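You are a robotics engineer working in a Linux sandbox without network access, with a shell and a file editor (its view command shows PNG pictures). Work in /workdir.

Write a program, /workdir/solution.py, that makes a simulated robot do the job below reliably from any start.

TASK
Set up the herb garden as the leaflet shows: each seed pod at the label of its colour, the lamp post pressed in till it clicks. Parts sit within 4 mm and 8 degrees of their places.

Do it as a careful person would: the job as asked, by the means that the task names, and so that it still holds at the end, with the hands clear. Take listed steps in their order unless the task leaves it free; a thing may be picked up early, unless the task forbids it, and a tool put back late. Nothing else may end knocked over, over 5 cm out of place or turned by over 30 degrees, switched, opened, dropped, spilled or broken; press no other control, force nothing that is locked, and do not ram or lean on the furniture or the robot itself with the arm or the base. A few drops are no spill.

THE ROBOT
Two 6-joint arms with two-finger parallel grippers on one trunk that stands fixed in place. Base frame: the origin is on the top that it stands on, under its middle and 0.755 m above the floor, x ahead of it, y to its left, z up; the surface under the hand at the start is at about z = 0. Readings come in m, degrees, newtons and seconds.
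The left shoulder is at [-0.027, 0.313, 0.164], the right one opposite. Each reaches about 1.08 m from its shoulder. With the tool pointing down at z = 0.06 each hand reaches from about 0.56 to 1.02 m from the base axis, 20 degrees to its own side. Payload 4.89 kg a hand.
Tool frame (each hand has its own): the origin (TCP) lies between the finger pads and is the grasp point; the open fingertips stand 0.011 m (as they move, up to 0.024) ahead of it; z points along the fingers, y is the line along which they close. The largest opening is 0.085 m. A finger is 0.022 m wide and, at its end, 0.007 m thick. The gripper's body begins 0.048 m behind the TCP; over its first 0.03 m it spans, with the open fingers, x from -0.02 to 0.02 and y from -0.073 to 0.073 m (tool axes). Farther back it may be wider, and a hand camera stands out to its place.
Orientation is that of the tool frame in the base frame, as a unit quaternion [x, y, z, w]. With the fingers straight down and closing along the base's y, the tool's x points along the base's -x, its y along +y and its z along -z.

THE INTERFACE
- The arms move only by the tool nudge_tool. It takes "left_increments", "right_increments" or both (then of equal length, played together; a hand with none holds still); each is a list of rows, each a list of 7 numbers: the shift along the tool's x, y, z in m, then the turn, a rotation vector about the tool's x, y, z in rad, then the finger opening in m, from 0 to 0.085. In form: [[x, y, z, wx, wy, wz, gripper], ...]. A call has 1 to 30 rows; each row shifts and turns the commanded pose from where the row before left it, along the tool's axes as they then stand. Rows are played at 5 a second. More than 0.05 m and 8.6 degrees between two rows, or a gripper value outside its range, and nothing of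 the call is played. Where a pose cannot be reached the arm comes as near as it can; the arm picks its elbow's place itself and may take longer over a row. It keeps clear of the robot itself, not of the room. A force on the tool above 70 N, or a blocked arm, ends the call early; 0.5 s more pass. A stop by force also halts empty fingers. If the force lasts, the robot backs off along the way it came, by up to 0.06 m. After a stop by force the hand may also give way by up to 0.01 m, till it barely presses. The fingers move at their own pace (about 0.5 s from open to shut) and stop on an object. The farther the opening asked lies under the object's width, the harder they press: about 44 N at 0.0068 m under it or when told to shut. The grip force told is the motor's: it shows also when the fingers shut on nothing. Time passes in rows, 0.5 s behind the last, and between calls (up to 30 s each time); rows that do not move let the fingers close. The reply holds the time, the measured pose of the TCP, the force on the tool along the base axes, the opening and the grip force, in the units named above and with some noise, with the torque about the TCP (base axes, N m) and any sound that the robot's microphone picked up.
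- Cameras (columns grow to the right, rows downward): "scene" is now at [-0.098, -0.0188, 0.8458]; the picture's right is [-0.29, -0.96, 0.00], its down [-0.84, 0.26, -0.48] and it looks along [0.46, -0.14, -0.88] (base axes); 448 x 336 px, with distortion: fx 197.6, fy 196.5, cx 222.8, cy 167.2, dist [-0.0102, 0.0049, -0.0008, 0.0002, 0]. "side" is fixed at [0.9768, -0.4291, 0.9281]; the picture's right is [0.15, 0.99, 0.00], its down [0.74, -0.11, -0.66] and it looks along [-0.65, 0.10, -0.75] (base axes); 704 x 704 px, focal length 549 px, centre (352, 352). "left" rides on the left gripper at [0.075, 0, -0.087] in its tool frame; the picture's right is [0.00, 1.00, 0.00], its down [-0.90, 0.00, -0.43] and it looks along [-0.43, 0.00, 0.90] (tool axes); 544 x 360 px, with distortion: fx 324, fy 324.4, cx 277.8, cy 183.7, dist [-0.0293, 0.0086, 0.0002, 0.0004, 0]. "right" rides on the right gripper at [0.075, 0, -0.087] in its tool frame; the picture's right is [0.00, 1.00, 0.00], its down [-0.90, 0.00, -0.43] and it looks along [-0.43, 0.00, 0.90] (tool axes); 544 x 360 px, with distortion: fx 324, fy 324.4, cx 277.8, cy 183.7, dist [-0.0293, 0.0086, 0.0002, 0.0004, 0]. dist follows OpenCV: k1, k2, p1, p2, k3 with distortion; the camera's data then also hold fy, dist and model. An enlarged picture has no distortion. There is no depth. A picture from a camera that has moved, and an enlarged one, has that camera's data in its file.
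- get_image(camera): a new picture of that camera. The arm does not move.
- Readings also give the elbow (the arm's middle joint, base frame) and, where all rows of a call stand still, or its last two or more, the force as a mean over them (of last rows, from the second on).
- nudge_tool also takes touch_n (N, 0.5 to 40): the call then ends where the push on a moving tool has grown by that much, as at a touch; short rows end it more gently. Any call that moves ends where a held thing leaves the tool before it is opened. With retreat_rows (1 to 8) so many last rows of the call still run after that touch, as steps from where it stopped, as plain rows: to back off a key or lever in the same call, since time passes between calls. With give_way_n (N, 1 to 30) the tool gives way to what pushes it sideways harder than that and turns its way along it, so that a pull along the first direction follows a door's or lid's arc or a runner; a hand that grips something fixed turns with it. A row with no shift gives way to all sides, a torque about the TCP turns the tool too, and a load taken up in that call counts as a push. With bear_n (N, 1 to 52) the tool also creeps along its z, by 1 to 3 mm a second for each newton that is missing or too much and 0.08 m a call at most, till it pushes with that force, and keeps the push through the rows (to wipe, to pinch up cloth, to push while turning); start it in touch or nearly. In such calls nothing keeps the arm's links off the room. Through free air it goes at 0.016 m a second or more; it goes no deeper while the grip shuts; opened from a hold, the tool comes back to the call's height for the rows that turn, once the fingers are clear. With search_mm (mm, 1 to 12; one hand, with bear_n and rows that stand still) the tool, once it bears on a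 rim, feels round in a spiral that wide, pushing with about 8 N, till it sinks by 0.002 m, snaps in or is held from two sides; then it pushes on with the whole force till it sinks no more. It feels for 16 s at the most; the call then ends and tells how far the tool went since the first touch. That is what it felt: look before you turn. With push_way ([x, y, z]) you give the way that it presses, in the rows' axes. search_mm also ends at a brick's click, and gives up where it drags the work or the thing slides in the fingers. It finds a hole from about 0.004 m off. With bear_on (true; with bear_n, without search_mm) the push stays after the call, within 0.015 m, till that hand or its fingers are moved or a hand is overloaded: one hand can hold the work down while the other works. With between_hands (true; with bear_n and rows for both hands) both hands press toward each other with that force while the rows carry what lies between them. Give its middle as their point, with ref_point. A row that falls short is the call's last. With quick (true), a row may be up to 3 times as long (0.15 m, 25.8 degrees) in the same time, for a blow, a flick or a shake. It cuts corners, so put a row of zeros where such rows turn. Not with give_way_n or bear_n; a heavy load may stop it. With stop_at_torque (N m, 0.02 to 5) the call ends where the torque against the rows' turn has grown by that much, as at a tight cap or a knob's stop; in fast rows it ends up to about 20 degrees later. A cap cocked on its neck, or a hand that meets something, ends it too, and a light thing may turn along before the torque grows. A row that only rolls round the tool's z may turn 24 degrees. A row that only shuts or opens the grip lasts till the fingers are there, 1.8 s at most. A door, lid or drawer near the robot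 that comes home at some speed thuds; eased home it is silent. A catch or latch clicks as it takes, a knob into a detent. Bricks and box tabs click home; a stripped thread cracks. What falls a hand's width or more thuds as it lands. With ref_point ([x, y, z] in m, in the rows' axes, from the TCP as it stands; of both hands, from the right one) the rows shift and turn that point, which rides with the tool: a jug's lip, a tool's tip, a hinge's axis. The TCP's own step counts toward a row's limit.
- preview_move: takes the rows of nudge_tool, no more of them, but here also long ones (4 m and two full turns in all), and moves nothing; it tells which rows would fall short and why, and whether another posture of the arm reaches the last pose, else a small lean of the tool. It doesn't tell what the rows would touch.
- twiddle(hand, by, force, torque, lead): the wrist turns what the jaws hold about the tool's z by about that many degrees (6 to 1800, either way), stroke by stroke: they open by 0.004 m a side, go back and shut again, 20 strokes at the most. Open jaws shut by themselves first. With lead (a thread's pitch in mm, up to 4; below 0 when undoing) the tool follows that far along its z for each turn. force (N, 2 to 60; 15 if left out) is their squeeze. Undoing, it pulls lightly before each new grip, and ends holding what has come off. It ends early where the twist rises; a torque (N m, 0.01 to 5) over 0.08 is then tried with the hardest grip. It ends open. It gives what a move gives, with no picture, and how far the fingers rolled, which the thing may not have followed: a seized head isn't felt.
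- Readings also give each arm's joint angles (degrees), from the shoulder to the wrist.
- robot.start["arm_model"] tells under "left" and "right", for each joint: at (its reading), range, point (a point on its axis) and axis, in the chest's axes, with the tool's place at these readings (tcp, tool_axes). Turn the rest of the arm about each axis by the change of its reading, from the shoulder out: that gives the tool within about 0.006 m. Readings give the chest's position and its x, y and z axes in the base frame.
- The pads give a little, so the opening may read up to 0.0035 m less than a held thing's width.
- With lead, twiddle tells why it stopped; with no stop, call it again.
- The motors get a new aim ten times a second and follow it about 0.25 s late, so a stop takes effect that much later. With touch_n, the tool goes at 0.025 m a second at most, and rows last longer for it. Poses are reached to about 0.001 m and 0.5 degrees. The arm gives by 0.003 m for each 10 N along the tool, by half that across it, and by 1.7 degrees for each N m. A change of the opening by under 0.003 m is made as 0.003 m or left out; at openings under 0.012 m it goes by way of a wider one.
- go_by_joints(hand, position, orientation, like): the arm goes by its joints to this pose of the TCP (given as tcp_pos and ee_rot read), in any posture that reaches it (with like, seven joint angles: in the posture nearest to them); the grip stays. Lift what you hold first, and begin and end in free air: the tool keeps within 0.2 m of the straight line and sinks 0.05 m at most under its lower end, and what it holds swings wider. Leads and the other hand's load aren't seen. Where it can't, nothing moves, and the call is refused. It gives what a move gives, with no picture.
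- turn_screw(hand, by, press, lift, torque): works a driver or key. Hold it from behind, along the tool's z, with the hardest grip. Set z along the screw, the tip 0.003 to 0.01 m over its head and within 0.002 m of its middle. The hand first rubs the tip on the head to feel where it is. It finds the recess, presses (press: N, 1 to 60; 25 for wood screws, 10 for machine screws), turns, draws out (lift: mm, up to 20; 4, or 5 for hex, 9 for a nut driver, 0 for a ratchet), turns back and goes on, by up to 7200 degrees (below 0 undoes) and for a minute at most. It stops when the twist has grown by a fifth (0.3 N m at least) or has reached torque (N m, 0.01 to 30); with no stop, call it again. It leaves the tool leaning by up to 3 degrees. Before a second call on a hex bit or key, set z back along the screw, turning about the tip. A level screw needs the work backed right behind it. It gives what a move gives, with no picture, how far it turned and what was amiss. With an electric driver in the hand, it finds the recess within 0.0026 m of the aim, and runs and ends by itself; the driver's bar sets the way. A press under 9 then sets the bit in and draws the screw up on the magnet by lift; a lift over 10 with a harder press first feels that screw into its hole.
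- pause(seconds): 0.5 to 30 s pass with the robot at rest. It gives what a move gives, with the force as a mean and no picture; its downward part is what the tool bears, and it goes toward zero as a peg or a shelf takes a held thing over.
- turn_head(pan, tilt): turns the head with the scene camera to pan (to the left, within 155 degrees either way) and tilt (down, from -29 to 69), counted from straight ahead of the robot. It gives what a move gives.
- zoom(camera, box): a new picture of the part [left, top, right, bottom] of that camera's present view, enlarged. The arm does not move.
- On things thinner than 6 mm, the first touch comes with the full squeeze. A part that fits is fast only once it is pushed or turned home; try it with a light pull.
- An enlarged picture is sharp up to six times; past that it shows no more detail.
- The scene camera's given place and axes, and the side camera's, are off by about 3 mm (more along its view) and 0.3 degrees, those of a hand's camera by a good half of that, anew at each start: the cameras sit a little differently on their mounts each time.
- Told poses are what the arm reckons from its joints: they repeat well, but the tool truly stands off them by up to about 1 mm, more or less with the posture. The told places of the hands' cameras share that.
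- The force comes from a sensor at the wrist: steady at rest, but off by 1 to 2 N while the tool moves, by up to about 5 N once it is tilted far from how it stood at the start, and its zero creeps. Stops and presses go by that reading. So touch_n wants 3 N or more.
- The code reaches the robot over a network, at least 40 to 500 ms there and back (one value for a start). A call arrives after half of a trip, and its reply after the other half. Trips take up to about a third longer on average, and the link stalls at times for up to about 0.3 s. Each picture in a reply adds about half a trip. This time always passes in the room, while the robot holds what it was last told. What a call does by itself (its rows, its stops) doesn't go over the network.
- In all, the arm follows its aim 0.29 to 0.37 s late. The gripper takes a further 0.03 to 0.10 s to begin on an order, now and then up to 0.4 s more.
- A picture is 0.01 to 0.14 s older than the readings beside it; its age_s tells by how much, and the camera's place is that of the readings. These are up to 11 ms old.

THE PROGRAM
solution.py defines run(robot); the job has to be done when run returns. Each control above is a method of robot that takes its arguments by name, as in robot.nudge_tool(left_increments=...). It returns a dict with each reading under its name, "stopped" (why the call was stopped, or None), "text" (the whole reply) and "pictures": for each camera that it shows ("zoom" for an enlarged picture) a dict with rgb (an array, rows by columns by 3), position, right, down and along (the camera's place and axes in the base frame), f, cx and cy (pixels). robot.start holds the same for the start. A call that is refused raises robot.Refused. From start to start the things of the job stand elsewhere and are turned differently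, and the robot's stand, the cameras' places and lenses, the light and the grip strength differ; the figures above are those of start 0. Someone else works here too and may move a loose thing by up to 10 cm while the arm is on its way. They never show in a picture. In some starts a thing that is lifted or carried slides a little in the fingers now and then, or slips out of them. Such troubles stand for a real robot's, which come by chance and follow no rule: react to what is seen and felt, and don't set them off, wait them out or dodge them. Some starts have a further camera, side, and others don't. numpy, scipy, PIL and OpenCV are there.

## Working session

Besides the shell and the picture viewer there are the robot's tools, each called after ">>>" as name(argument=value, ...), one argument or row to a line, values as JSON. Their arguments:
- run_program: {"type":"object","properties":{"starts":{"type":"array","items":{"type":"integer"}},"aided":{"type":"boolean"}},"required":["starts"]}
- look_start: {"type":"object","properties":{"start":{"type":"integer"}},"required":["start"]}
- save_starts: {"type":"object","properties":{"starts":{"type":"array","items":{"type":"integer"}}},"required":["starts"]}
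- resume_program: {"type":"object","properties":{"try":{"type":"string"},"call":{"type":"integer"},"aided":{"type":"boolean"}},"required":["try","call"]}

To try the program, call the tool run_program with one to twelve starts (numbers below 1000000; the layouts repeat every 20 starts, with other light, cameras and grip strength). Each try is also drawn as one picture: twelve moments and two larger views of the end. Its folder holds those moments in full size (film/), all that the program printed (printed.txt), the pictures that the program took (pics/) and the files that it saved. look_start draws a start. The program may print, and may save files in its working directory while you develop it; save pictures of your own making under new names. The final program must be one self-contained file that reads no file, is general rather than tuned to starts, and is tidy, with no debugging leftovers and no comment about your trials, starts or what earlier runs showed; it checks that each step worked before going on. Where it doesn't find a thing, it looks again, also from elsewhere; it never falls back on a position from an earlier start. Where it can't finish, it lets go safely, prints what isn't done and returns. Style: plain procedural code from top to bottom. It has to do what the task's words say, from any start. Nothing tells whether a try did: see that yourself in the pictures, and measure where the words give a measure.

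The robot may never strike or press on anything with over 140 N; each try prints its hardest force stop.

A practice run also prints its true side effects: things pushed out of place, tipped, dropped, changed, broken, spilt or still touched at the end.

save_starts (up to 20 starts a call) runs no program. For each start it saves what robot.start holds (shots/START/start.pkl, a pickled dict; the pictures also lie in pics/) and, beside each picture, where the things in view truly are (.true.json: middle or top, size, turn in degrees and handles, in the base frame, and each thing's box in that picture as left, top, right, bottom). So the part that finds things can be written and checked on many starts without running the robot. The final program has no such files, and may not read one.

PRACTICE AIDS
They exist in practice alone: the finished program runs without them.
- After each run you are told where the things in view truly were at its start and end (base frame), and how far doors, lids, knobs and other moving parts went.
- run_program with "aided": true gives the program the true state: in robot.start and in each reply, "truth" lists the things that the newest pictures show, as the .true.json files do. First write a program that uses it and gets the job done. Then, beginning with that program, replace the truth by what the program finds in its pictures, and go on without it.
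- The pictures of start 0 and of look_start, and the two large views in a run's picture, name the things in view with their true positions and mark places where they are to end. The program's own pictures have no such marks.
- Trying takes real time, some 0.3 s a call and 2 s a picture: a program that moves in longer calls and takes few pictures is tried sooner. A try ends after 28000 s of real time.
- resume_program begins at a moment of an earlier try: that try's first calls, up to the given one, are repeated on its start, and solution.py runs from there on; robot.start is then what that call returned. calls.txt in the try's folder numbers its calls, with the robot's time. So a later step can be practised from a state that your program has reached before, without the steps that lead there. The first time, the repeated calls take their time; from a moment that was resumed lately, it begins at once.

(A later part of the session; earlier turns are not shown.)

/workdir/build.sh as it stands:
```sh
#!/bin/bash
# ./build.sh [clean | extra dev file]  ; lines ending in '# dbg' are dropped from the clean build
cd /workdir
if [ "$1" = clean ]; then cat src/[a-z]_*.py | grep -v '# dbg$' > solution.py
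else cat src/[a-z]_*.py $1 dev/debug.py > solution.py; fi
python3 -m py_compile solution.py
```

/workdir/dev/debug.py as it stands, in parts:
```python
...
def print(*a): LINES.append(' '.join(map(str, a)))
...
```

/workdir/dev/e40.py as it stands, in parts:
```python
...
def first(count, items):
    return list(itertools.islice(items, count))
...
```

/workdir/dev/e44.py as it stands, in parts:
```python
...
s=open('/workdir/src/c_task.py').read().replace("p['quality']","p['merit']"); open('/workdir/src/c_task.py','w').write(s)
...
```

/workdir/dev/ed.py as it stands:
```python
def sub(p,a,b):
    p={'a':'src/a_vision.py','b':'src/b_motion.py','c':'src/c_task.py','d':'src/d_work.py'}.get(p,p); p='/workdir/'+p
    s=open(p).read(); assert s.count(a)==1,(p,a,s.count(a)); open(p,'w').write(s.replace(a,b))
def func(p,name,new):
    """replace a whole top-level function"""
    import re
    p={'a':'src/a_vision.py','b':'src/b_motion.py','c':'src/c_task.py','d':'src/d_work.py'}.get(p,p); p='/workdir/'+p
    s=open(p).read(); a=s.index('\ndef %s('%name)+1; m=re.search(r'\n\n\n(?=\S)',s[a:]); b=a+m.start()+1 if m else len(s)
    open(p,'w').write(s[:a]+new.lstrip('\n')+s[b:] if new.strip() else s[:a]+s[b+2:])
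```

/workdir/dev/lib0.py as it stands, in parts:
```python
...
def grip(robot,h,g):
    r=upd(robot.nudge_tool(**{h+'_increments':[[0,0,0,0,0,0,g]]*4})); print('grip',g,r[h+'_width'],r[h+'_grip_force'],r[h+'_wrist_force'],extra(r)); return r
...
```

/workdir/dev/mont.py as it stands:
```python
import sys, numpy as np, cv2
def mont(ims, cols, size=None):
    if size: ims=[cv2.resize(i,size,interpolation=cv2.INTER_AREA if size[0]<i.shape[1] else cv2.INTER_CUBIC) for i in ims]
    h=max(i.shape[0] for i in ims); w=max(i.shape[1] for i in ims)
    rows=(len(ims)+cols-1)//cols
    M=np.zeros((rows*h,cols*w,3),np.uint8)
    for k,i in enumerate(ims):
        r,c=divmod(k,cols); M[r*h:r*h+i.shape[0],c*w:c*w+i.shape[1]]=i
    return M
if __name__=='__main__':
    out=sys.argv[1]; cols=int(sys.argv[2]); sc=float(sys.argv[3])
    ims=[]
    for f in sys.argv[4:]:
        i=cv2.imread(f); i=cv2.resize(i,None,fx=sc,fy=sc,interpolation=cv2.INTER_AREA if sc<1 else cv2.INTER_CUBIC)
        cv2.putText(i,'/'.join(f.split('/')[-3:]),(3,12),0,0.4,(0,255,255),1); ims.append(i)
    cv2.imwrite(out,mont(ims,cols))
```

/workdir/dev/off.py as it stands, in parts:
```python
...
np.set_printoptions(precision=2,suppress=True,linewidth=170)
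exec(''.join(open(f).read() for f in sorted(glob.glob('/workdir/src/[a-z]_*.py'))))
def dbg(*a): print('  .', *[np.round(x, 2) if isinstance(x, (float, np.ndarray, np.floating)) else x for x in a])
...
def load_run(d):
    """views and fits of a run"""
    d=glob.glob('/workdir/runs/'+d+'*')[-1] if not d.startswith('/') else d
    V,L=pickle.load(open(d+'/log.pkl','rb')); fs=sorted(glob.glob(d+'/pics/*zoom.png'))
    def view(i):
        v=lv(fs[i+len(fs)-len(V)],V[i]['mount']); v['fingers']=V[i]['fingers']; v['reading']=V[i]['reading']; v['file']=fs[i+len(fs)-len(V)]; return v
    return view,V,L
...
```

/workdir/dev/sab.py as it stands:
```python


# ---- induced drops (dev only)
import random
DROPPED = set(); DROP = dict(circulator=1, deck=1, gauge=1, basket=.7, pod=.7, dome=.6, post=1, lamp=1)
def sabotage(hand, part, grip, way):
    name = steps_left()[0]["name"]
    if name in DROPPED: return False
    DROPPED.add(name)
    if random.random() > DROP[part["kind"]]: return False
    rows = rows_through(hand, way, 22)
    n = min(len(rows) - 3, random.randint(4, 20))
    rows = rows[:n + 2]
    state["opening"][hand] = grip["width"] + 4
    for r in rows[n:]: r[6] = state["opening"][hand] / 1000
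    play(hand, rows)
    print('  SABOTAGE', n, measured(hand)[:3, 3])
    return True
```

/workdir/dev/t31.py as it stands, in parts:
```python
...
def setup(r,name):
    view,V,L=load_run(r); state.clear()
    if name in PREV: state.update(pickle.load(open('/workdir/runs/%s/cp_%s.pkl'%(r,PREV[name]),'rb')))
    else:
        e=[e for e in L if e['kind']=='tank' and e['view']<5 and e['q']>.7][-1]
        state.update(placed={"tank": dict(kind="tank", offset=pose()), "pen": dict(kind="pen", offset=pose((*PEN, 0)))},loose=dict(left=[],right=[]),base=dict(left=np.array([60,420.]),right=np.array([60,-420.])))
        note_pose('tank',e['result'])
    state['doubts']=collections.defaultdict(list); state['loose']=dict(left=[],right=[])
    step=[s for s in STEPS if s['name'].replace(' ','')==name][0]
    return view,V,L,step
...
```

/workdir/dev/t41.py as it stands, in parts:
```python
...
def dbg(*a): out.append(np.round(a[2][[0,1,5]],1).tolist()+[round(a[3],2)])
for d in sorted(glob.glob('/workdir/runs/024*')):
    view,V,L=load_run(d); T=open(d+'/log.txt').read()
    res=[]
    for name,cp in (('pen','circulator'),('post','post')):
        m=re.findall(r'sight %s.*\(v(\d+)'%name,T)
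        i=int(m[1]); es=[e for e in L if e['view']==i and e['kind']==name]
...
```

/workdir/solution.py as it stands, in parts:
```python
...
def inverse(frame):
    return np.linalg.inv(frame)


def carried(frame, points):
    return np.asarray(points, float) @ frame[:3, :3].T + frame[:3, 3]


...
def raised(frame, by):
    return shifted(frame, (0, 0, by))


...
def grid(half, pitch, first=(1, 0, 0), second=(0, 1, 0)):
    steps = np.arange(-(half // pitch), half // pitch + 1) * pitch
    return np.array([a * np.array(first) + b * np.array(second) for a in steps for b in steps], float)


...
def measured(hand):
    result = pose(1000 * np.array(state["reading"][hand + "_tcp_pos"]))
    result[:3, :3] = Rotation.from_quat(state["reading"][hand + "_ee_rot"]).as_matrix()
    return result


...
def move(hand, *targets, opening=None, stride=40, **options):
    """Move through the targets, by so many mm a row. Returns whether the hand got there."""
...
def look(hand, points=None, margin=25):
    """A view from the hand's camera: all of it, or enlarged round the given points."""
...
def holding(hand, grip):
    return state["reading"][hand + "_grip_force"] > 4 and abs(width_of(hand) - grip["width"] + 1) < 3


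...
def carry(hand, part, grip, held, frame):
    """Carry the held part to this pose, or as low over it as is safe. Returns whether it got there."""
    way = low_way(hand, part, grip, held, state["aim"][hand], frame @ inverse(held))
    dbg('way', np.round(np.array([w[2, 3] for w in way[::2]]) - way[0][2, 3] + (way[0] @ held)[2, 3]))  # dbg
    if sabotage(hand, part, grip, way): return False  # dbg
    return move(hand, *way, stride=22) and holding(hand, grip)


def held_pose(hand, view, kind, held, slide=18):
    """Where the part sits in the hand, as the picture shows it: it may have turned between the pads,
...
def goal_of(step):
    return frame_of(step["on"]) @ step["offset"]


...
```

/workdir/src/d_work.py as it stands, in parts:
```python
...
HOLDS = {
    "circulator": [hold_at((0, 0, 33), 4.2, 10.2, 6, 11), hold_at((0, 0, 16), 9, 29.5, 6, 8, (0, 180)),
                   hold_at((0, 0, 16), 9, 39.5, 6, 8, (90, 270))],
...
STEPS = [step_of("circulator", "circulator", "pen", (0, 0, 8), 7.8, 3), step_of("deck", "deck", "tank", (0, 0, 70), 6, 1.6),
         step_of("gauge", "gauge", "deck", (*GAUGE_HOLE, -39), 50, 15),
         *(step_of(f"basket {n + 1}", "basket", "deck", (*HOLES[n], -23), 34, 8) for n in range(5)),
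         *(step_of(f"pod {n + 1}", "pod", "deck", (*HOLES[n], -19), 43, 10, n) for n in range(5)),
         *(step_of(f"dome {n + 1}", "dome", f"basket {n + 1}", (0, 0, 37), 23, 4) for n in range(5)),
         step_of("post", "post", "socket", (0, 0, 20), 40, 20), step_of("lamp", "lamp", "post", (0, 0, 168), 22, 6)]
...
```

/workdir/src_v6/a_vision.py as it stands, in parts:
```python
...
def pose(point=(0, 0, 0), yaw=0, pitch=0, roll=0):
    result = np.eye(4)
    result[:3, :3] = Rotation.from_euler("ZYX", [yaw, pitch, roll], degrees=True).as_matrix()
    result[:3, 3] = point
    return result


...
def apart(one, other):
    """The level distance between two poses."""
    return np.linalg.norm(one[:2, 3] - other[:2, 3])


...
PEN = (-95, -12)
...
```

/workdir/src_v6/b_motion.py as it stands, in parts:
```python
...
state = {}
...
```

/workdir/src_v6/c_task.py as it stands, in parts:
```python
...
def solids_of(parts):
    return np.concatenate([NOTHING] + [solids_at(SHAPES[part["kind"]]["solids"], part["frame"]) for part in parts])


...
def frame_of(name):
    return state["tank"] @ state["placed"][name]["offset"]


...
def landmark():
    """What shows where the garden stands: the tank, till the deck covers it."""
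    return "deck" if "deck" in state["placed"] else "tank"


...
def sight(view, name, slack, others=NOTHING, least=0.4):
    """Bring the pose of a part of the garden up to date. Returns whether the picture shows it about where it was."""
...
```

```bash
cd /workdir/dev && cat > t42.py <<'E'
from off import *
import re,collections
last=[]
def dbg(*a): last.append((np.round(a[2][[0,1,5]],1),round(a[3],2)))
import builtins
exec(''.join(open(f).read() for f in sorted(glob.glob('/workdir/src/[a-z]_*.py'))))
res=collections.defaultdict(list)
for d in sorted(glob.glob('/workdir/runs/024*')):
    view,V,L=load_run(d); T=open(d+'/log.txt').read()
    for k,step in enumerate(STEPS):
        if step['kind'] not in ('circulator','dome','post','lamp') or (d.endswith('55') and step['kind']=='lamp'): continue
        TT=re.split(r'\n(?=[a-z])',T.split('\n'+step['name']+'\n')[-1] if k else T)[0]
        on=step['on'].split()[0]
        m=re.findall(r'sight %s.*\(v(\d+)'%on,TT); i=int(m[0])
        state.clear(); state.update(pickle.load(open(d+'/cp_%s.pkl'%STEPS[max(k-1,0)]['name'].replace(' ',''),'rb')))
        if k==0: state['placed'].pop('circulator'); state['placed']['pen']['offset']=pose((*PEN,0))
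        if step['kind']=='dome' and step['name']=='dome 1': pass
        v=view(i); state['reading']=v['reading']
        e=[e for e in L if e['view']==i and e['kind']==step['kind']][0]
        load=solids_of([dict(kind=step['kind'],frame=e['result'])]*(step['kind']!='dome'))
        sight(v,landmark(),8,load); a=last[-1]; sight(v,step['on'],2.5,load); b=last[-1]
        old=[e for e in L if e['view']==int(m[1]) and e['kind']==on][0]['guess']
        res[step['kind']].append((a[1],np.abs(a[0][:2]).max(),b[1],np.abs(b[0][:2]).max(),apart(old,frame_of(step['on']))))
for k,r in res.items():
    r=np.array(r); print(k,'landmark q',np.percentile(r[:,0],[0,10,50]),'shift',np.percentile(r[:,1],[50,90,100]),'| on q',np.percentile(r[:,2],[0,10,50]),'shift',np.percentile(r[:,3],[50,90,100]),'vs old',np.percentile(r[:,4],[50,90,100]))
E
python3 t42.py
```

```text
circulator landmark q [0.63 0.64 0.76] shift [0.55 1.07 1.2 ] | on q [0.61 0.63 0.69] shift [0.3  0.49 0.7 ] vs old [0.01 0.02 0.04]
dome landmark q [0.72 0.8  0.84] shift [0.4  1.01 2.2 ] | on q [0.37 0.41 0.48] shift [0.4  1.02 1.6 ] vs old [0.01 0.02 0.09]
post landmark q [0.69 0.76 0.82] shift [0.75 2.92 3.5 ] | on q [0.82 0.9  0.98] shift [1.8  2.78 3.2 ] vs old [0.01 0.04 0.06]
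lamp landmark q [0.71 0.77 0.85] shift [0.7 1.1 1.2] | on q [0.38 0.47 0.54] shift [0.7 1.  1.4] vs old [0.03 0.07 0.08]
```

```bash
cd /workdir/dev && python3 - <<'E'
from ed import *
func('d','line_up','''def in_view(hand, kind, held, points=None, slide=18):
    """A view from a hand that holds a part: the picture, the part's pose in the hand, and what it hides."""
    view = look(hand, points)
    held = held_pose(hand, view, kind, held, slide)
    return view, held, solids_of([dict(kind=kind, frame=measured(hand) @ held)] * (kind != "dome"))


def line_up(hand, step, part, grip, held, turn):
    """Bring the held part just over its place, correcting by sight. Returns its pose in the hand, or None."""
    kind, on = step["kind"], step["on"]
    over = step["entry"] + (36 if kind == "lamp" else 8)
    # A part that would hide its place from the camera stops beside it first.
    aside = 50 if kind == "deck" else -170 if (kind, grip["yaw"]) == ("lamp", 90) else 0
    if not carry(hand, part, grip, held, goal_of(step) @ turn @ pose((0, aside, over))):
        return None
    view, held, load = in_view(hand, kind, held)
    # The shiny post is easily mistaken, so it is only sought close to where the deck shows it to be.
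    if not any(sight(view, mark, 8, load) for mark in dict.fromkeys((on, landmark())) if mark != "post"):
        return None
    if on == "post" and not aside:
        sight(view, on, 2.5, load)
    if not move(hand, raised(goal_of(step) @ turn, over) @ inverse(held), stride=5, touch_n=8) or not holding(hand, grip):
        return None
    if kind not in ("deck", "basket", "pod"):
        points = np.vstack([carried(goal_of(step), grid(30, 30) + (0, 0, z)) for z in (step["entry"] - 10, over + 35)])
        view, held, load = in_view(hand, kind, held, points, 2)
        sight(view, on, 0, load)
    return held
''')
E
cd .. && sed -i 's/^DROPPED = set(); DROP = .*/DROPPED = set(); DROP = dict(circulator=0, deck=0, gauge=0, basket=0, pod=0, dome=0, post=1, lamp=1)/' dev/sab.py && python3 - <<'E'
s=open('/workdir/dev/sab.py').read()
s=s.replace('''    if random.random() > DROP[part["kind"]]: return False
''','''    if random.random() > DROP[part["kind"]] or (part["kind"], grip["yaw"]) == ("lamp", 90): return False
''').replace('n = min(len(rows) - 3, random.randint(4, 20))','n = random.randint(min(4, len(rows) - 3), min(len(rows) - 3, 28) if random.random() < .5 else len(rows) - 3)')
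open('/workdir/dev/sab.py','w').write(s)
E
./build.sh dev/sab.py && python3 -c "import ast;ast.parse(open('solution.py').read())" && python3 -m pyflakes solution.py | head
```

```text
python3.13: No module named pyflakes
```

>>> run_program(
  starts=[70,75,78,79,60,61,62,63,64,66],
)

```text
start 70: the program ran to its end; ended at 1283 s after 634 calls; force stops 0; side effects: none; picture: runs/025_start70/film.png
truly, at the start (base frame, m): herb garden tank middle [0.305, -0.148, 0.038], turned -153.0 degrees; water circulator middle [0.25, 0.067, 0.025], turned 0.0 degrees; planting deck middle [0.375, 0.231, 0.019], turned -180.0 degrees; water gauge middle [0.315, 0.067, 0.039], turned -90.0 degrees; net basket middle [0.247, -0.38, 0.03], turned -90.0 degrees; sprouting dome middle [0.247, -0.55, 0.024], turned -90.0 degrees; net basket middle [0.311, -0.38, 0.03], turned -90.0 degrees; sprouting dome middle [0.311, -0.55, 0.024], turned -90.0 degrees; net basket middle [0.375, -0.38, 0.03], turned -90.0 degrees; sprouting dome middle [0.375, -0.55, 0.024], turned -90.0 degrees; net basket middle [0.439, -0.38, 0.03], turned -90.0 degrees; sprouting dome middle [0.439, -0.55, 0.024], turned -90.0 degrees; net basket middle [0.503, -0.38, 0.03], turned -90.0 degrees; sprouting dome middle [0.503, -0.55, 0.024], turned -90.0 degrees; green seed pod middle [0.439, -0.465, 0.034], turned -90.0 degrees; yellow seed pod middle [0.247, -0.465, 0.034], turned -90.0 degrees
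truly, at the end (base frame, m): herb garden tank middle [0.305, -0.148, 0.038], turned -153.0 degrees; water circulator middle [0.379, -0.083, 0.027], turned 26.0 degrees; planting deck middle [0.299, -0.138, 0.082], turned -153.0 degrees; water gauge middle [0.219, -0.164, 0.064], turned -81.0 degrees; net basket middle [0.208, -0.205, 0.071], turned -63.0 degrees; sprouting dome middle [0.209, -0.204, 0.102], turned -78.0 degrees; net basket middle [0.258, -0.178, 0.071], turned -105.0 degrees; sprouting dome middle [0.308, -0.152, 0.102], turned -63.0 degrees; net basket middle [0.308, -0.153, 0.071], turned -99.0 degrees; sprouting dome middle [0.259, -0.178, 0.102], turned -79.0 degrees; net basket middle [0.358, -0.128, 0.071], turned -101.0 degrees; sprouting dome middle [0.358, -0.129, 0.102], turned -63.0 degrees; net basket middle [0.406, -0.103, 0.071], turned -94.0 degrees; sprouting dome middle [0.406, -0.104, 0.102], turned -96.0 degrees; green seed pod middle [0.405, -0.104, 0.079], turned -96.0 degrees; yellow seed pod middle [0.358, -0.128, 0.079], turned -93.0 degrees
Not done: post, lamp | cpu 318 views 158

start 75: the program ran to its end; ended at 1284 s after 617 calls; force stops 0; side effects: none; picture: runs/025_start75/film.png
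truly, at the start (base frame, m): herb garden tank middle [0.293, -0.138, 0.038], turned -149.0 degrees; water circulator middle [0.2, 0.067, 0.025], turned 0.0 degrees; planting deck middle [0.325, 0.231, 0.019], turned -180.0 degrees; water gauge middle [0.265, 0.067, 0.039], turned -90.0 degrees; net basket middle [0.197, -0.38, 0.03], turned -90.0 degrees; sprouting dome middle [0.197, -0.55, 0.024], turned -90.0 degrees; net basket middle [0.251, -0.394, 0.03], turned 87.0 degrees; sprouting dome middle [0.261, -0.55, 0.024], turned -90.0 degrees; net basket middle [0.325, -0.38, 0.03], turned -90.0 degrees; sprouting dome middle [0.325, -0.55, 0.024], turned -90.0 degrees; net basket middle [0.389, -0.38, 0.03], turned -90.0 degrees; sprouting dome middle [0.389, -0.55, 0.024], turned -90.0 degrees; net basket middle [0.453, -0.38, 0.03], turned -90.0 degrees; sprouting dome middle [0.453, -0.55, 0.024], turned -90.0 degrees; green seed pod middle [0.389, -0.465, 0.034], turned -90.0 degrees; yellow seed pod middle [0.197, -0.465, 0.034], turned -90.0 degrees
truly, at the end (base frame, m): herb garden tank middle [0.293, -0.138, 0.038], turned -149.0 degrees; water circulator middle [0.362, -0.069, 0.027], turned -149.0 degrees; planting deck middle [0.287, -0.128, 0.082], turned -149.0 degrees; water gauge middle [0.208, -0.16, 0.064], turned -143.0 degrees; net basket middle [0.201, -0.201, 0.071], turned -78.0 degrees; sprouting dome middle [0.202, -0.2, 0.102], turned -59.0 degrees; net basket middle [0.248, -0.171, 0.071], turned 87.0 degrees; sprouting dome middle [0.249, -0.171, 0.102], turned -59.0 degrees; net basket middle [0.296, -0.142, 0.071], turned -89.0 degrees; sprouting dome middle [0.296, -0.142, 0.102], turned -59.0 degrees; net basket middle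 [0.344, -0.114, 0.071], turned -88.0 degrees; sprouting dome middle [0.344, -0.114, 0.102], turned -59.0 degrees; net basket middle [0.393, -0.084, 0.071], turned -89.0 degrees; sprouting dome middle [0.393, -0.085, 0.102], turned -89.0 degrees; green seed pod middle [0.393, -0.085, 0.079], turned -88.0 degrees; yellow seed pod middle [0.344, -0.113, 0.079], turned -89.0 degrees
Not done: post, lamp | cpu 335 views 146

start 78: the program ran to its end; ended at 1533 s after 725 calls; force stops 0; side effects: none; picture: runs/025_start78/film.png
truly, at the start (base frame, m): herb garden tank middle [0.35, -0.15, 0.038], turned -90.0 degrees; water circulator middle [0.25, 0.067, 0.025], turned 0.0 degrees; planting deck middle [0.375, 0.231, 0.019], turned -180.0 degrees; water gauge middle [0.315, 0.067, 0.039], turned -90.0 degrees; net basket middle [0.247, -0.38, 0.03], turned -90.0 degrees; sprouting dome middle [0.247, -0.55, 0.024], turned -90.0 degrees; net basket middle [0.311, -0.38, 0.03], turned -90.0 degrees; sprouting dome middle [0.311, -0.55, 0.024], turned -90.0 degrees; net basket middle [0.375, -0.38, 0.03], turned -90.0 degrees; sprouting dome middle [0.375, -0.55, 0.024], turned -90.0 degrees; net basket middle [0.439, -0.38, 0.03], turned -90.0 degrees; sprouting dome middle [0.439, -0.55, 0.024], turned -90.0 degrees; net basket middle [0.503, -0.38, 0.03], turned -90.0 degrees; sprouting dome middle [0.503, -0.55, 0.024], turned -90.0 degrees; green seed pod middle [0.439, -0.465, 0.034], turned -90.0 degrees; yellow seed pod middle [0.247, -0.465, 0.034], turned -90.0 degrees
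truly, at the end (base frame, m): herb garden tank middle [0.35, -0.15, 0.038], turned -90.0 degrees; water circulator middle [0.327, -0.055, 0.027], turned -90.0 degrees; planting deck middle [0.338, -0.15, 0.082], turned -90.0 degrees; water gauge middle [0.325, -0.235, 0.064], turned -102.0 degrees; net basket middle [0.356, -0.262, 0.071], turned -114.0 degrees; sprouting dome middle [0.357, -0.262, 0.102], turned -165.0 degrees; net basket middle [0.356, -0.207, 0.071], turned -44.0 degrees; sprouting dome middle [0.356, -0.207, 0.102], turned -180.0 degrees; net basket middle [0.357, -0.151, 0.071], turned -135.0 degrees; sprouting dome middle [0.356, -0.095, 0.102], turned -180.0 degrees; net basket middle [0.356, -0.095, 0.071], turned -134.0 degrees; sprouting dome middle [0.356, -0.152, 0.102], turned -105.0 degrees; net basket middle [0.357, -0.039, 0.071], turned -95.0 degrees; sprouting dome middle [0.358, -0.039, 0.102], turned -134.0 degrees; green seed pod middle [0.357, -0.039, 0.079], turned -95.0 degrees; yellow seed pod middle [0.356, -0.095, 0.079], turned -100.0 degrees
The herb garden is set up. | cpu 234 views 183

start 79: the program ran to its end; ended at 1029 s after 569 calls; force stops 0; side effects: none; picture: runs/025_start79/film.png
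truly, at the start (base frame, m): herb garden tank middle [0.31, -0.13, 0.038], turned -90.0 degrees; water circulator middle [0.245, 0.087, 0.025], turned 1.0 degrees; planting deck middle [0.369, 0.252, 0.019], turned -179.0 degrees; water gauge middle [0.344, 0.067, 0.039], turned 9.0 degrees; net basket middle [0.244, -0.374, 0.03], turned -90.0 degrees; sprouting dome middle [0.245, -0.544, 0.024], turned -90.0 degrees; net basket middle [0.308, -0.373, 0.03], turned -90.0 degrees; sprouting dome middle [0.309, -0.543, 0.024], turned -90.0 degrees; net basket middle [0.372, -0.373, 0.03], turned -90.0 degrees; sprouting dome middle [0.373, -0.543, 0.024], turned -90.0 degrees; net basket middle [0.436, -0.372, 0.03], turned -90.0 degrees; sprouting dome middle [0.437, -0.542, 0.024], turned -90.0 degrees; net basket middle [0.5, -0.372, 0.03], turned -90.0 degrees; sprouting dome middle [0.501, -0.542, 0.024], turned -90.0 degrees; green seed pod middle [0.436, -0.457, 0.034], turned -90.0 degrees; yellow seed pod middle [0.244, -0.459, 0.034], turned -90.0 degrees
truly, at the end (base frame, m): herb garden tank middle [0.31, -0.13, 0.038], turned -90.0 degrees; water circulator middle [0.286, -0.035, 0.027], turned -90.0 degrees; planting deck middle [0.297, -0.13, 0.082], turned -90.0 degrees; water gauge middle [0.284, -0.214, 0.064], turned -26.0 degrees; net basket middle [0.315, -0.243, 0.071], turned -120.0 degrees; sprouting dome middle [0.313, -0.186, 0.102], turned -179.0 degrees; net basket middle [0.314, -0.186, 0.071], turned -92.0 degrees; sprouting dome middle [0.315, -0.244, 0.102], turned -105.0 degrees; net basket middle [0.315, -0.13, 0.071], turned -134.0 degrees; sprouting dome middle [0.314, -0.13, 0.102], turned -179.0 degrees; net basket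 middle [0.315, -0.075, 0.071], turned -135.0 degrees; sprouting dome middle [0.316, -0.075, 0.102], turned -112.0 degrees; net basket middle [0.316, -0.018, 0.071], turned -87.0 degrees; sprouting dome middle [0.316, -0.018, 0.102], turned -119.0 degrees; green seed pod middle [0.315, -0.018, 0.079], turned -87.0 degrees; yellow seed pod middle [0.314, -0.074, 0.079], turned -102.0 degrees
Not done: lamp | cpu 115 views 129

start 60: the program ran to its end; ended at 1596 s after 661 calls; force stops 0; side effects: none; picture: runs/025_start60/film.png
truly, at the start (base frame, m): herb garden tank middle [0.334, -0.156, 0.038], turned -88.0 degrees; water circulator middle [0.25, 0.067, 0.025], turned 0.0 degrees; planting deck middle [0.375, 0.231, 0.019], turned -180.0 degrees; water gauge middle [0.315, 0.067, 0.039], turned -90.0 degrees; net basket middle [0.247, -0.38, 0.03], turned -90.0 degrees; sprouting dome middle [0.247, -0.55, 0.024], turned -90.0 degrees; net basket middle [0.311, -0.38, 0.03], turned -90.0 degrees; sprouting dome middle [0.311, -0.55, 0.024], turned -90.0 degrees; net basket middle [0.375, -0.38, 0.03], turned -90.0 degrees; sprouting dome middle [0.375, -0.55, 0.024], turned -90.0 degrees; net basket middle [0.439, -0.38, 0.03], turned -90.0 degrees; sprouting dome middle [0.439, -0.55, 0.024], turned -90.0 degrees; net basket middle [0.503, -0.38, 0.03], turned -90.0 degrees; sprouting dome middle [0.503, -0.55, 0.024], turned -90.0 degrees; green seed pod middle [0.439, -0.465, 0.034], turned -90.0 degrees; yellow seed pod middle [0.247, -0.465, 0.034], turned -90.0 degrees
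truly, at the end (base frame, m): herb garden tank middle [0.334, -0.156, 0.038], turned -88.0 degrees; water circulator middle [0.307, -0.062, 0.027], turned -89.0 degrees; planting deck middle [0.321, -0.156, 0.082], turned -88.0 degrees; water gauge middle [0.311, -0.24, 0.064], turned -88.0 degrees; net basket middle [0.343, -0.268, 0.071], turned -107.0 degrees; sprouting dome middle [0.343, -0.269, 0.102], turned -163.0 degrees; net basket middle [0.339, -0.211, 0.071], turned -87.0 degrees; sprouting dome middle [0.338, -0.212, 0.102], turned -159.0 degrees; net basket middle [0.338, -0.155, 0.07], turned -126.0 degrees; sprouting dome middle [0.337, -0.154, 0.102], turned -174.0 degrees; net basket middle [0.337, -0.099, 0.071], turned -106.0 degrees; sprouting dome middle [0.336, -0.099, 0.102], turned 176.0 degrees; net basket middle [0.335, -0.043, 0.071], turned -87.0 degrees; sprouting dome middle [0.334, -0.043, 0.102], turned -134.0 degrees; green seed pod middle [0.335, -0.043, 0.079], turned -87.0 degrees; yellow seed pod middle [0.337, -0.099, 0.079], turned -88.0 degrees
Not done: lamp | cpu 412 views 172

start 61: the program ran to its end; ended at 1828 s after 838 calls; force stops 0; side effects: none; picture: runs/025_start61/film.png
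truly, at the start (base frame, m): herb garden tank middle [0.287, -0.16, 0.038], turned 33.0 degrees; water circulator middle [0.25, 0.067, 0.025], turned 0.0 degrees; planting deck middle [0.375, 0.231, 0.019], turned -180.0 degrees; water gauge middle [0.315, 0.067, 0.039], turned -90.0 degrees; net basket middle [0.247, -0.38, 0.03], turned -90.0 degrees; sprouting dome middle [0.247, -0.55, 0.024], turned -90.0 degrees; net basket middle [0.311, -0.359, 0.03], turned -118.0 degrees; sprouting dome middle [0.311, -0.55, 0.024], turned -90.0 degrees; net basket middle [0.375, -0.38, 0.03], turned -90.0 degrees; sprouting dome middle [0.375, -0.55, 0.024], turned -90.0 degrees; net basket middle [0.439, -0.38, 0.03], turned -90.0 degrees; sprouting dome middle [0.439, -0.55, 0.024], turned -90.0 degrees; net basket middle [0.503, -0.38, 0.03], turned -90.0 degrees; sprouting dome middle [0.503, -0.55, 0.024], turned -90.0 degrees; green seed pod middle [0.439, -0.465, 0.034], turned -90.0 degrees; yellow seed pod middle [0.247, -0.465, 0.034], turned -90.0 degrees
truly, at the end (base frame, m): herb garden tank middle [0.287, -0.16, 0.038], turned 33.0 degrees; water circulator middle [0.221, -0.232, 0.027], turned -148.0 degrees; planting deck middle [0.294, -0.171, 0.082], turned 33.0 degrees; water gauge middle [0.371, -0.137, 0.064], turned -86.0 degrees; net basket middle [0.378, -0.096, 0.071], turned -78.0 degrees; sprouting dome middle [0.379, -0.096, 0.102], turned -57.0 degrees; net basket middle [0.331, -0.125, 0.071], turned -113.0 degrees; sprouting dome middle [0.286, -0.155, 0.102], turned -57.0 degrees; net basket middle [0.285, -0.155, 0.071], turned -87.0 degrees; sprouting dome middle [0.332, -0.125, 0.102], turned -72.0 degrees; net basket middle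 [0.238, -0.186, 0.071], turned -85.0 degrees; sprouting dome middle [0.238, -0.186, 0.102], turned -57.0 degrees; net basket middle [0.19, -0.216, 0.071], turned -87.0 degrees; sprouting dome middle [0.19, -0.216, 0.102], turned -87.0 degrees; green seed pod middle [0.189, -0.217, 0.079], turned -87.0 degrees; yellow seed pod middle [0.237, -0.187, 0.079], turned -87.0 degrees
Not done: lamp | cpu 219 views 182

start 62: the program ran to its end; ended at 1073 s after 612 calls; force stops 0; side effects: none; picture: runs/025_start62/film.png
truly, at the start (base frame, m): herb garden tank middle [0.351, -0.147, 0.038], turned -86.0 degrees; water circulator middle [0.25, 0.067, 0.025], turned 0.0 degrees; planting deck middle [0.375, 0.231, 0.019], turned -180.0 degrees; water gauge middle [0.315, 0.067, 0.039], turned -90.0 degrees; net basket middle [0.247, -0.38, 0.03], turned -90.0 degrees; sprouting dome middle [0.247, -0.55, 0.024], turned -90.0 degrees; net basket middle [0.311, -0.38, 0.03], turned -90.0 degrees; sprouting dome middle [0.311, -0.55, 0.024], turned -90.0 degrees; net basket middle [0.375, -0.38, 0.03], turned -90.0 degrees; sprouting dome middle [0.375, -0.55, 0.024], turned -90.0 degrees; net basket middle [0.439, -0.38, 0.03], turned -90.0 degrees; sprouting dome middle [0.439, -0.55, 0.024], turned -90.0 degrees; net basket middle [0.503, -0.38, 0.03], turned -90.0 degrees; sprouting dome middle [0.503, -0.55, 0.024], turned -90.0 degrees; green seed pod middle [0.439, -0.465, 0.034], turned -90.0 degrees; yellow seed pod middle [0.247, -0.465, 0.034], turned -90.0 degrees
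truly, at the end (base frame, m): herb garden tank middle [0.351, -0.147, 0.038], turned -86.0 degrees; water circulator middle [0.322, -0.054, 0.027], turned -86.0 degrees; planting deck middle [0.339, -0.149, 0.082], turned -86.0 degrees; water gauge middle [0.332, -0.234, 0.064], turned -95.0 degrees; net basket middle [0.365, -0.26, 0.071], turned -104.0 degrees; sprouting dome middle [0.365, -0.26, 0.102], turned -161.0 degrees; net basket middle [0.36, -0.203, 0.071], turned -60.0 degrees; sprouting dome middle [0.358, -0.147, 0.102], turned -176.0 degrees; net basket middle [0.357, -0.147, 0.071], turned -105.0 degrees; sprouting dome middle [0.36, -0.204, 0.102], turned -101.0 degrees; net basket middle [0.354, -0.091, 0.071], turned -69.0 degrees; sprouting dome middle [0.354, -0.091, 0.102], turned -177.0 degrees; net basket middle [0.349, -0.035, 0.071], turned -86.0 degrees; sprouting dome middle [0.349, -0.035, 0.102], turned -132.0 degrees; green seed pod middle [0.349, -0.034, 0.079], turned -90.0 degrees; yellow seed pod middle [0.353, -0.091, 0.079], turned -86.0 degrees
Not done: lamp | cpu 152 views 142

start 63: the program ran to its end; ended at 1186 s after 638 calls; force stops 0; side effects: none; picture: runs/025_start63/film.png
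truly, at the start (base frame, m): herb garden tank middle [0.33, -0.142, 0.038], turned -88.0 degrees; water circulator middle [0.244, 0.079, 0.025], turned 3.0 degrees; planting deck middle [0.36, 0.25, 0.019], turned -177.0 degrees; water gauge middle [0.353, 0.059, 0.039], turned 104.0 degrees; net basket middle [0.247, -0.38, 0.03], turned -90.0 degrees; sprouting dome middle [0.247, -0.55, 0.024], turned -90.0 degrees; net basket middle [0.313, -0.411, 0.03], turned 73.0 degrees; sprouting dome middle [0.311, -0.55, 0.024], turned -90.0 degrees; net basket middle [0.375, -0.38, 0.03], turned -90.0 degrees; sprouting dome middle [0.375, -0.55, 0.024], turned -90.0 degrees; net basket middle [0.439, -0.38, 0.03], turned -90.0 degrees; sprouting dome middle [0.439, -0.55, 0.024], turned -90.0 degrees; net basket middle [0.503, -0.38, 0.03], turned -90.0 degrees; sprouting dome middle [0.503, -0.55, 0.024], turned -90.0 degrees; green seed pod middle [0.439, -0.465, 0.034], turned -90.0 degrees; yellow seed pod middle [0.247, -0.465, 0.034], turned -90.0 degrees
truly, at the end (base frame, m): herb garden tank middle [0.43, -0.173, 0.038], turned -112.0 degrees; water circulator middle [0.442, -0.076, 0.027], turned -112.0 degrees; planting deck middle [0.419, -0.17, 0.082], turned -112.0 degrees; water gauge middle [0.375, -0.242, 0.064], turned 32.0 degrees; net basket middle [0.393, -0.281, 0.071], turned -129.0 degrees; sprouting dome middle [0.393, -0.281, 0.102], turned -172.0 degrees; net basket middle [0.414, -0.229, 0.071], turned 55.0 degrees; sprouting dome middle [0.415, -0.228, 0.102], turned 159.0 degrees; net basket middle [0.435, -0.177, 0.071], turned -154.0 degrees; sprouting dome middle [0.456, -0.124, 0.102], turned 160.0 degrees; net basket middle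 [0.456, -0.123, 0.071], turned -128.0 degrees; sprouting dome middle [0.435, -0.177, 0.102], turned -124.0 degrees; net basket middle [0.476, -0.072, 0.071], turned -110.0 degrees; sprouting dome middle [0.475, -0.072, 0.102], turned -156.0 degrees; green seed pod middle [0.477, -0.072, 0.079], turned -110.0 degrees; yellow seed pod middle [0.456, -0.124, 0.079], turned -112.0 degrees
The herb garden is set up. | cpu 205 views 164

start 64: the program ran to its end; ended at 1997 s after 818 calls; force stops 0; side effects: none; picture: runs/025_start64/film.png
truly, at the start (base frame, m): herb garden tank middle [0.327, -0.086, 0.038], turned 1.0 degrees; water circulator middle [0.25, 0.067, 0.025], turned 0.0 degrees; planting deck middle [0.375, 0.231, 0.019], turned -180.0 degrees; water gauge middle [0.315, 0.067, 0.039], turned -90.0 degrees; net basket middle [0.247, -0.38, 0.03], turned -90.0 degrees; sprouting dome middle [0.247, -0.55, 0.024], turned -90.0 degrees; net basket middle [0.311, -0.38, 0.03], turned -90.0 degrees; sprouting dome middle [0.311, -0.55, 0.024], turned -90.0 degrees; net basket middle [0.375, -0.38, 0.03], turned -90.0 degrees; sprouting dome middle [0.375, -0.55, 0.024], turned -90.0 degrees; net basket middle [0.439, -0.38, 0.03], turned -90.0 degrees; sprouting dome middle [0.439, -0.55, 0.024], turned -90.0 degrees; net basket middle [0.503, -0.38, 0.03], turned -90.0 degrees; sprouting dome middle [0.503, -0.55, 0.024], turned -90.0 degrees; green seed pod middle [0.439, -0.465, 0.034], turned -90.0 degrees; yellow seed pod middle [0.247, -0.465, 0.034], turned -90.0 degrees
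truly, at the end (base frame, m): herb garden tank middle [0.327, -0.085, 0.038], turned 2.0 degrees; water circulator middle [0.232, -0.112, 0.027], turned 2.0 degrees; planting deck middle [0.328, -0.097, 0.082], turned 2.0 degrees; water gauge middle [0.412, -0.108, 0.064], turned -95.0 degrees; net basket middle [0.441, -0.077, 0.07], turned -89.0 degrees; sprouting dome middle [0.442, -0.077, 0.102], turned -77.0 degrees; net basket middle [0.382, -0.079, 0.071], turned -88.0 degrees; sprouting dome middle [0.38, -0.079, 0.103], turned -103.0 degrees; net basket middle [0.327, -0.08, 0.071], turned -94.0 degrees; sprouting dome middle [0.272, -0.081, 0.102], turned -91.0 degrees; net basket middle [0.271, -0.082, 0.071], turned -90.0 degrees; sprouting dome middle [0.328, -0.081, 0.102], turned -89.0 degrees; net basket middle [0.215, -0.084, 0.071], turned -80.0 degrees; sprouting dome middle [0.215, -0.084, 0.102], turned -85.0 degrees; green seed pod middle [0.214, -0.084, 0.079], turned -80.0 degrees; yellow seed pod middle [0.271, -0.081, 0.079], turned -89.0 degrees
Not done: lamp | cpu 588 views 223

start 66: the program ran to its end; ended at 1219 s after 590 calls; force stops 0; side effects: none; picture: runs/025_start66/film.png
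truly, at the start (base frame, m): herb garden tank middle [0.362, -0.15, 0.038], turned 8.0 degrees; water circulator middle [0.25, 0.067, 0.025], turned 0.0 degrees; planting deck middle [0.375, 0.231, 0.019], turned -180.0 degrees; water gauge middle [0.318, 0.041, 0.039], turned 136.0 degrees; net basket middle [0.247, -0.38, 0.03], turned -90.0 degrees; sprouting dome middle [0.247, -0.55, 0.024], turned -90.0 degrees; net basket middle [0.311, -0.38, 0.03], turned -90.0 degrees; sprouting dome middle [0.311, -0.55, 0.024], turned -90.0 degrees; net basket middle [0.375, -0.38, 0.03], turned -90.0 degrees; sprouting dome middle [0.375, -0.55, 0.024], turned -90.0 degrees; net basket middle [0.439, -0.38, 0.03], turned -90.0 degrees; sprouting dome middle [0.439, -0.55, 0.024], turned -90.0 degrees; net basket middle [0.503, -0.38, 0.03], turned -90.0 degrees; sprouting dome middle [0.503, -0.55, 0.024], turned -90.0 degrees; green seed pod middle [0.439, -0.465, 0.034], turned -90.0 degrees; yellow seed pod middle [0.247, -0.465, 0.034], turned -90.0 degrees
truly, at the end (base frame, m): herb garden tank middle [0.362, -0.15, 0.038], turned 8.0 degrees; water circulator middle [0.271, -0.187, 0.027], turned 8.0 degrees; planting deck middle [0.364, -0.163, 0.082], turned 8.0 degrees; water gauge middle [0.449, -0.165, 0.064], turned 121.0 degrees; net basket middle [0.473, -0.13, 0.071], turned -83.0 degrees; sprouting dome middle [0.473, -0.13, 0.102], turned -82.0 degrees; net basket middle [0.418, -0.139, 0.071], turned -100.0 degrees; sprouting dome middle [0.363, -0.147, 0.102], turned -93.0 degrees; net basket middle [0.363, -0.146, 0.071], turned -101.0 degrees; sprouting dome middle [0.418, -0.138, 0.102], turned -85.0 degrees; net basket middle [0.307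, -0.154, 0.071], turned -98.0 degrees; sprouting dome middle [0.308, -0.154, 0.102], turned -84.0 degrees; net basket middle [0.252, -0.161, 0.071], turned -97.0 degrees; sprouting dome middle [0.252, -0.161, 0.102], turned -83.0 degrees; green seed pod middle [0.251, -0.161, 0.079], turned -97.0 degrees; yellow seed pod middle [0.308, -0.154, 0.079], turned -98.0 degrees
Not done: lamp | cpu 325 views 147
```

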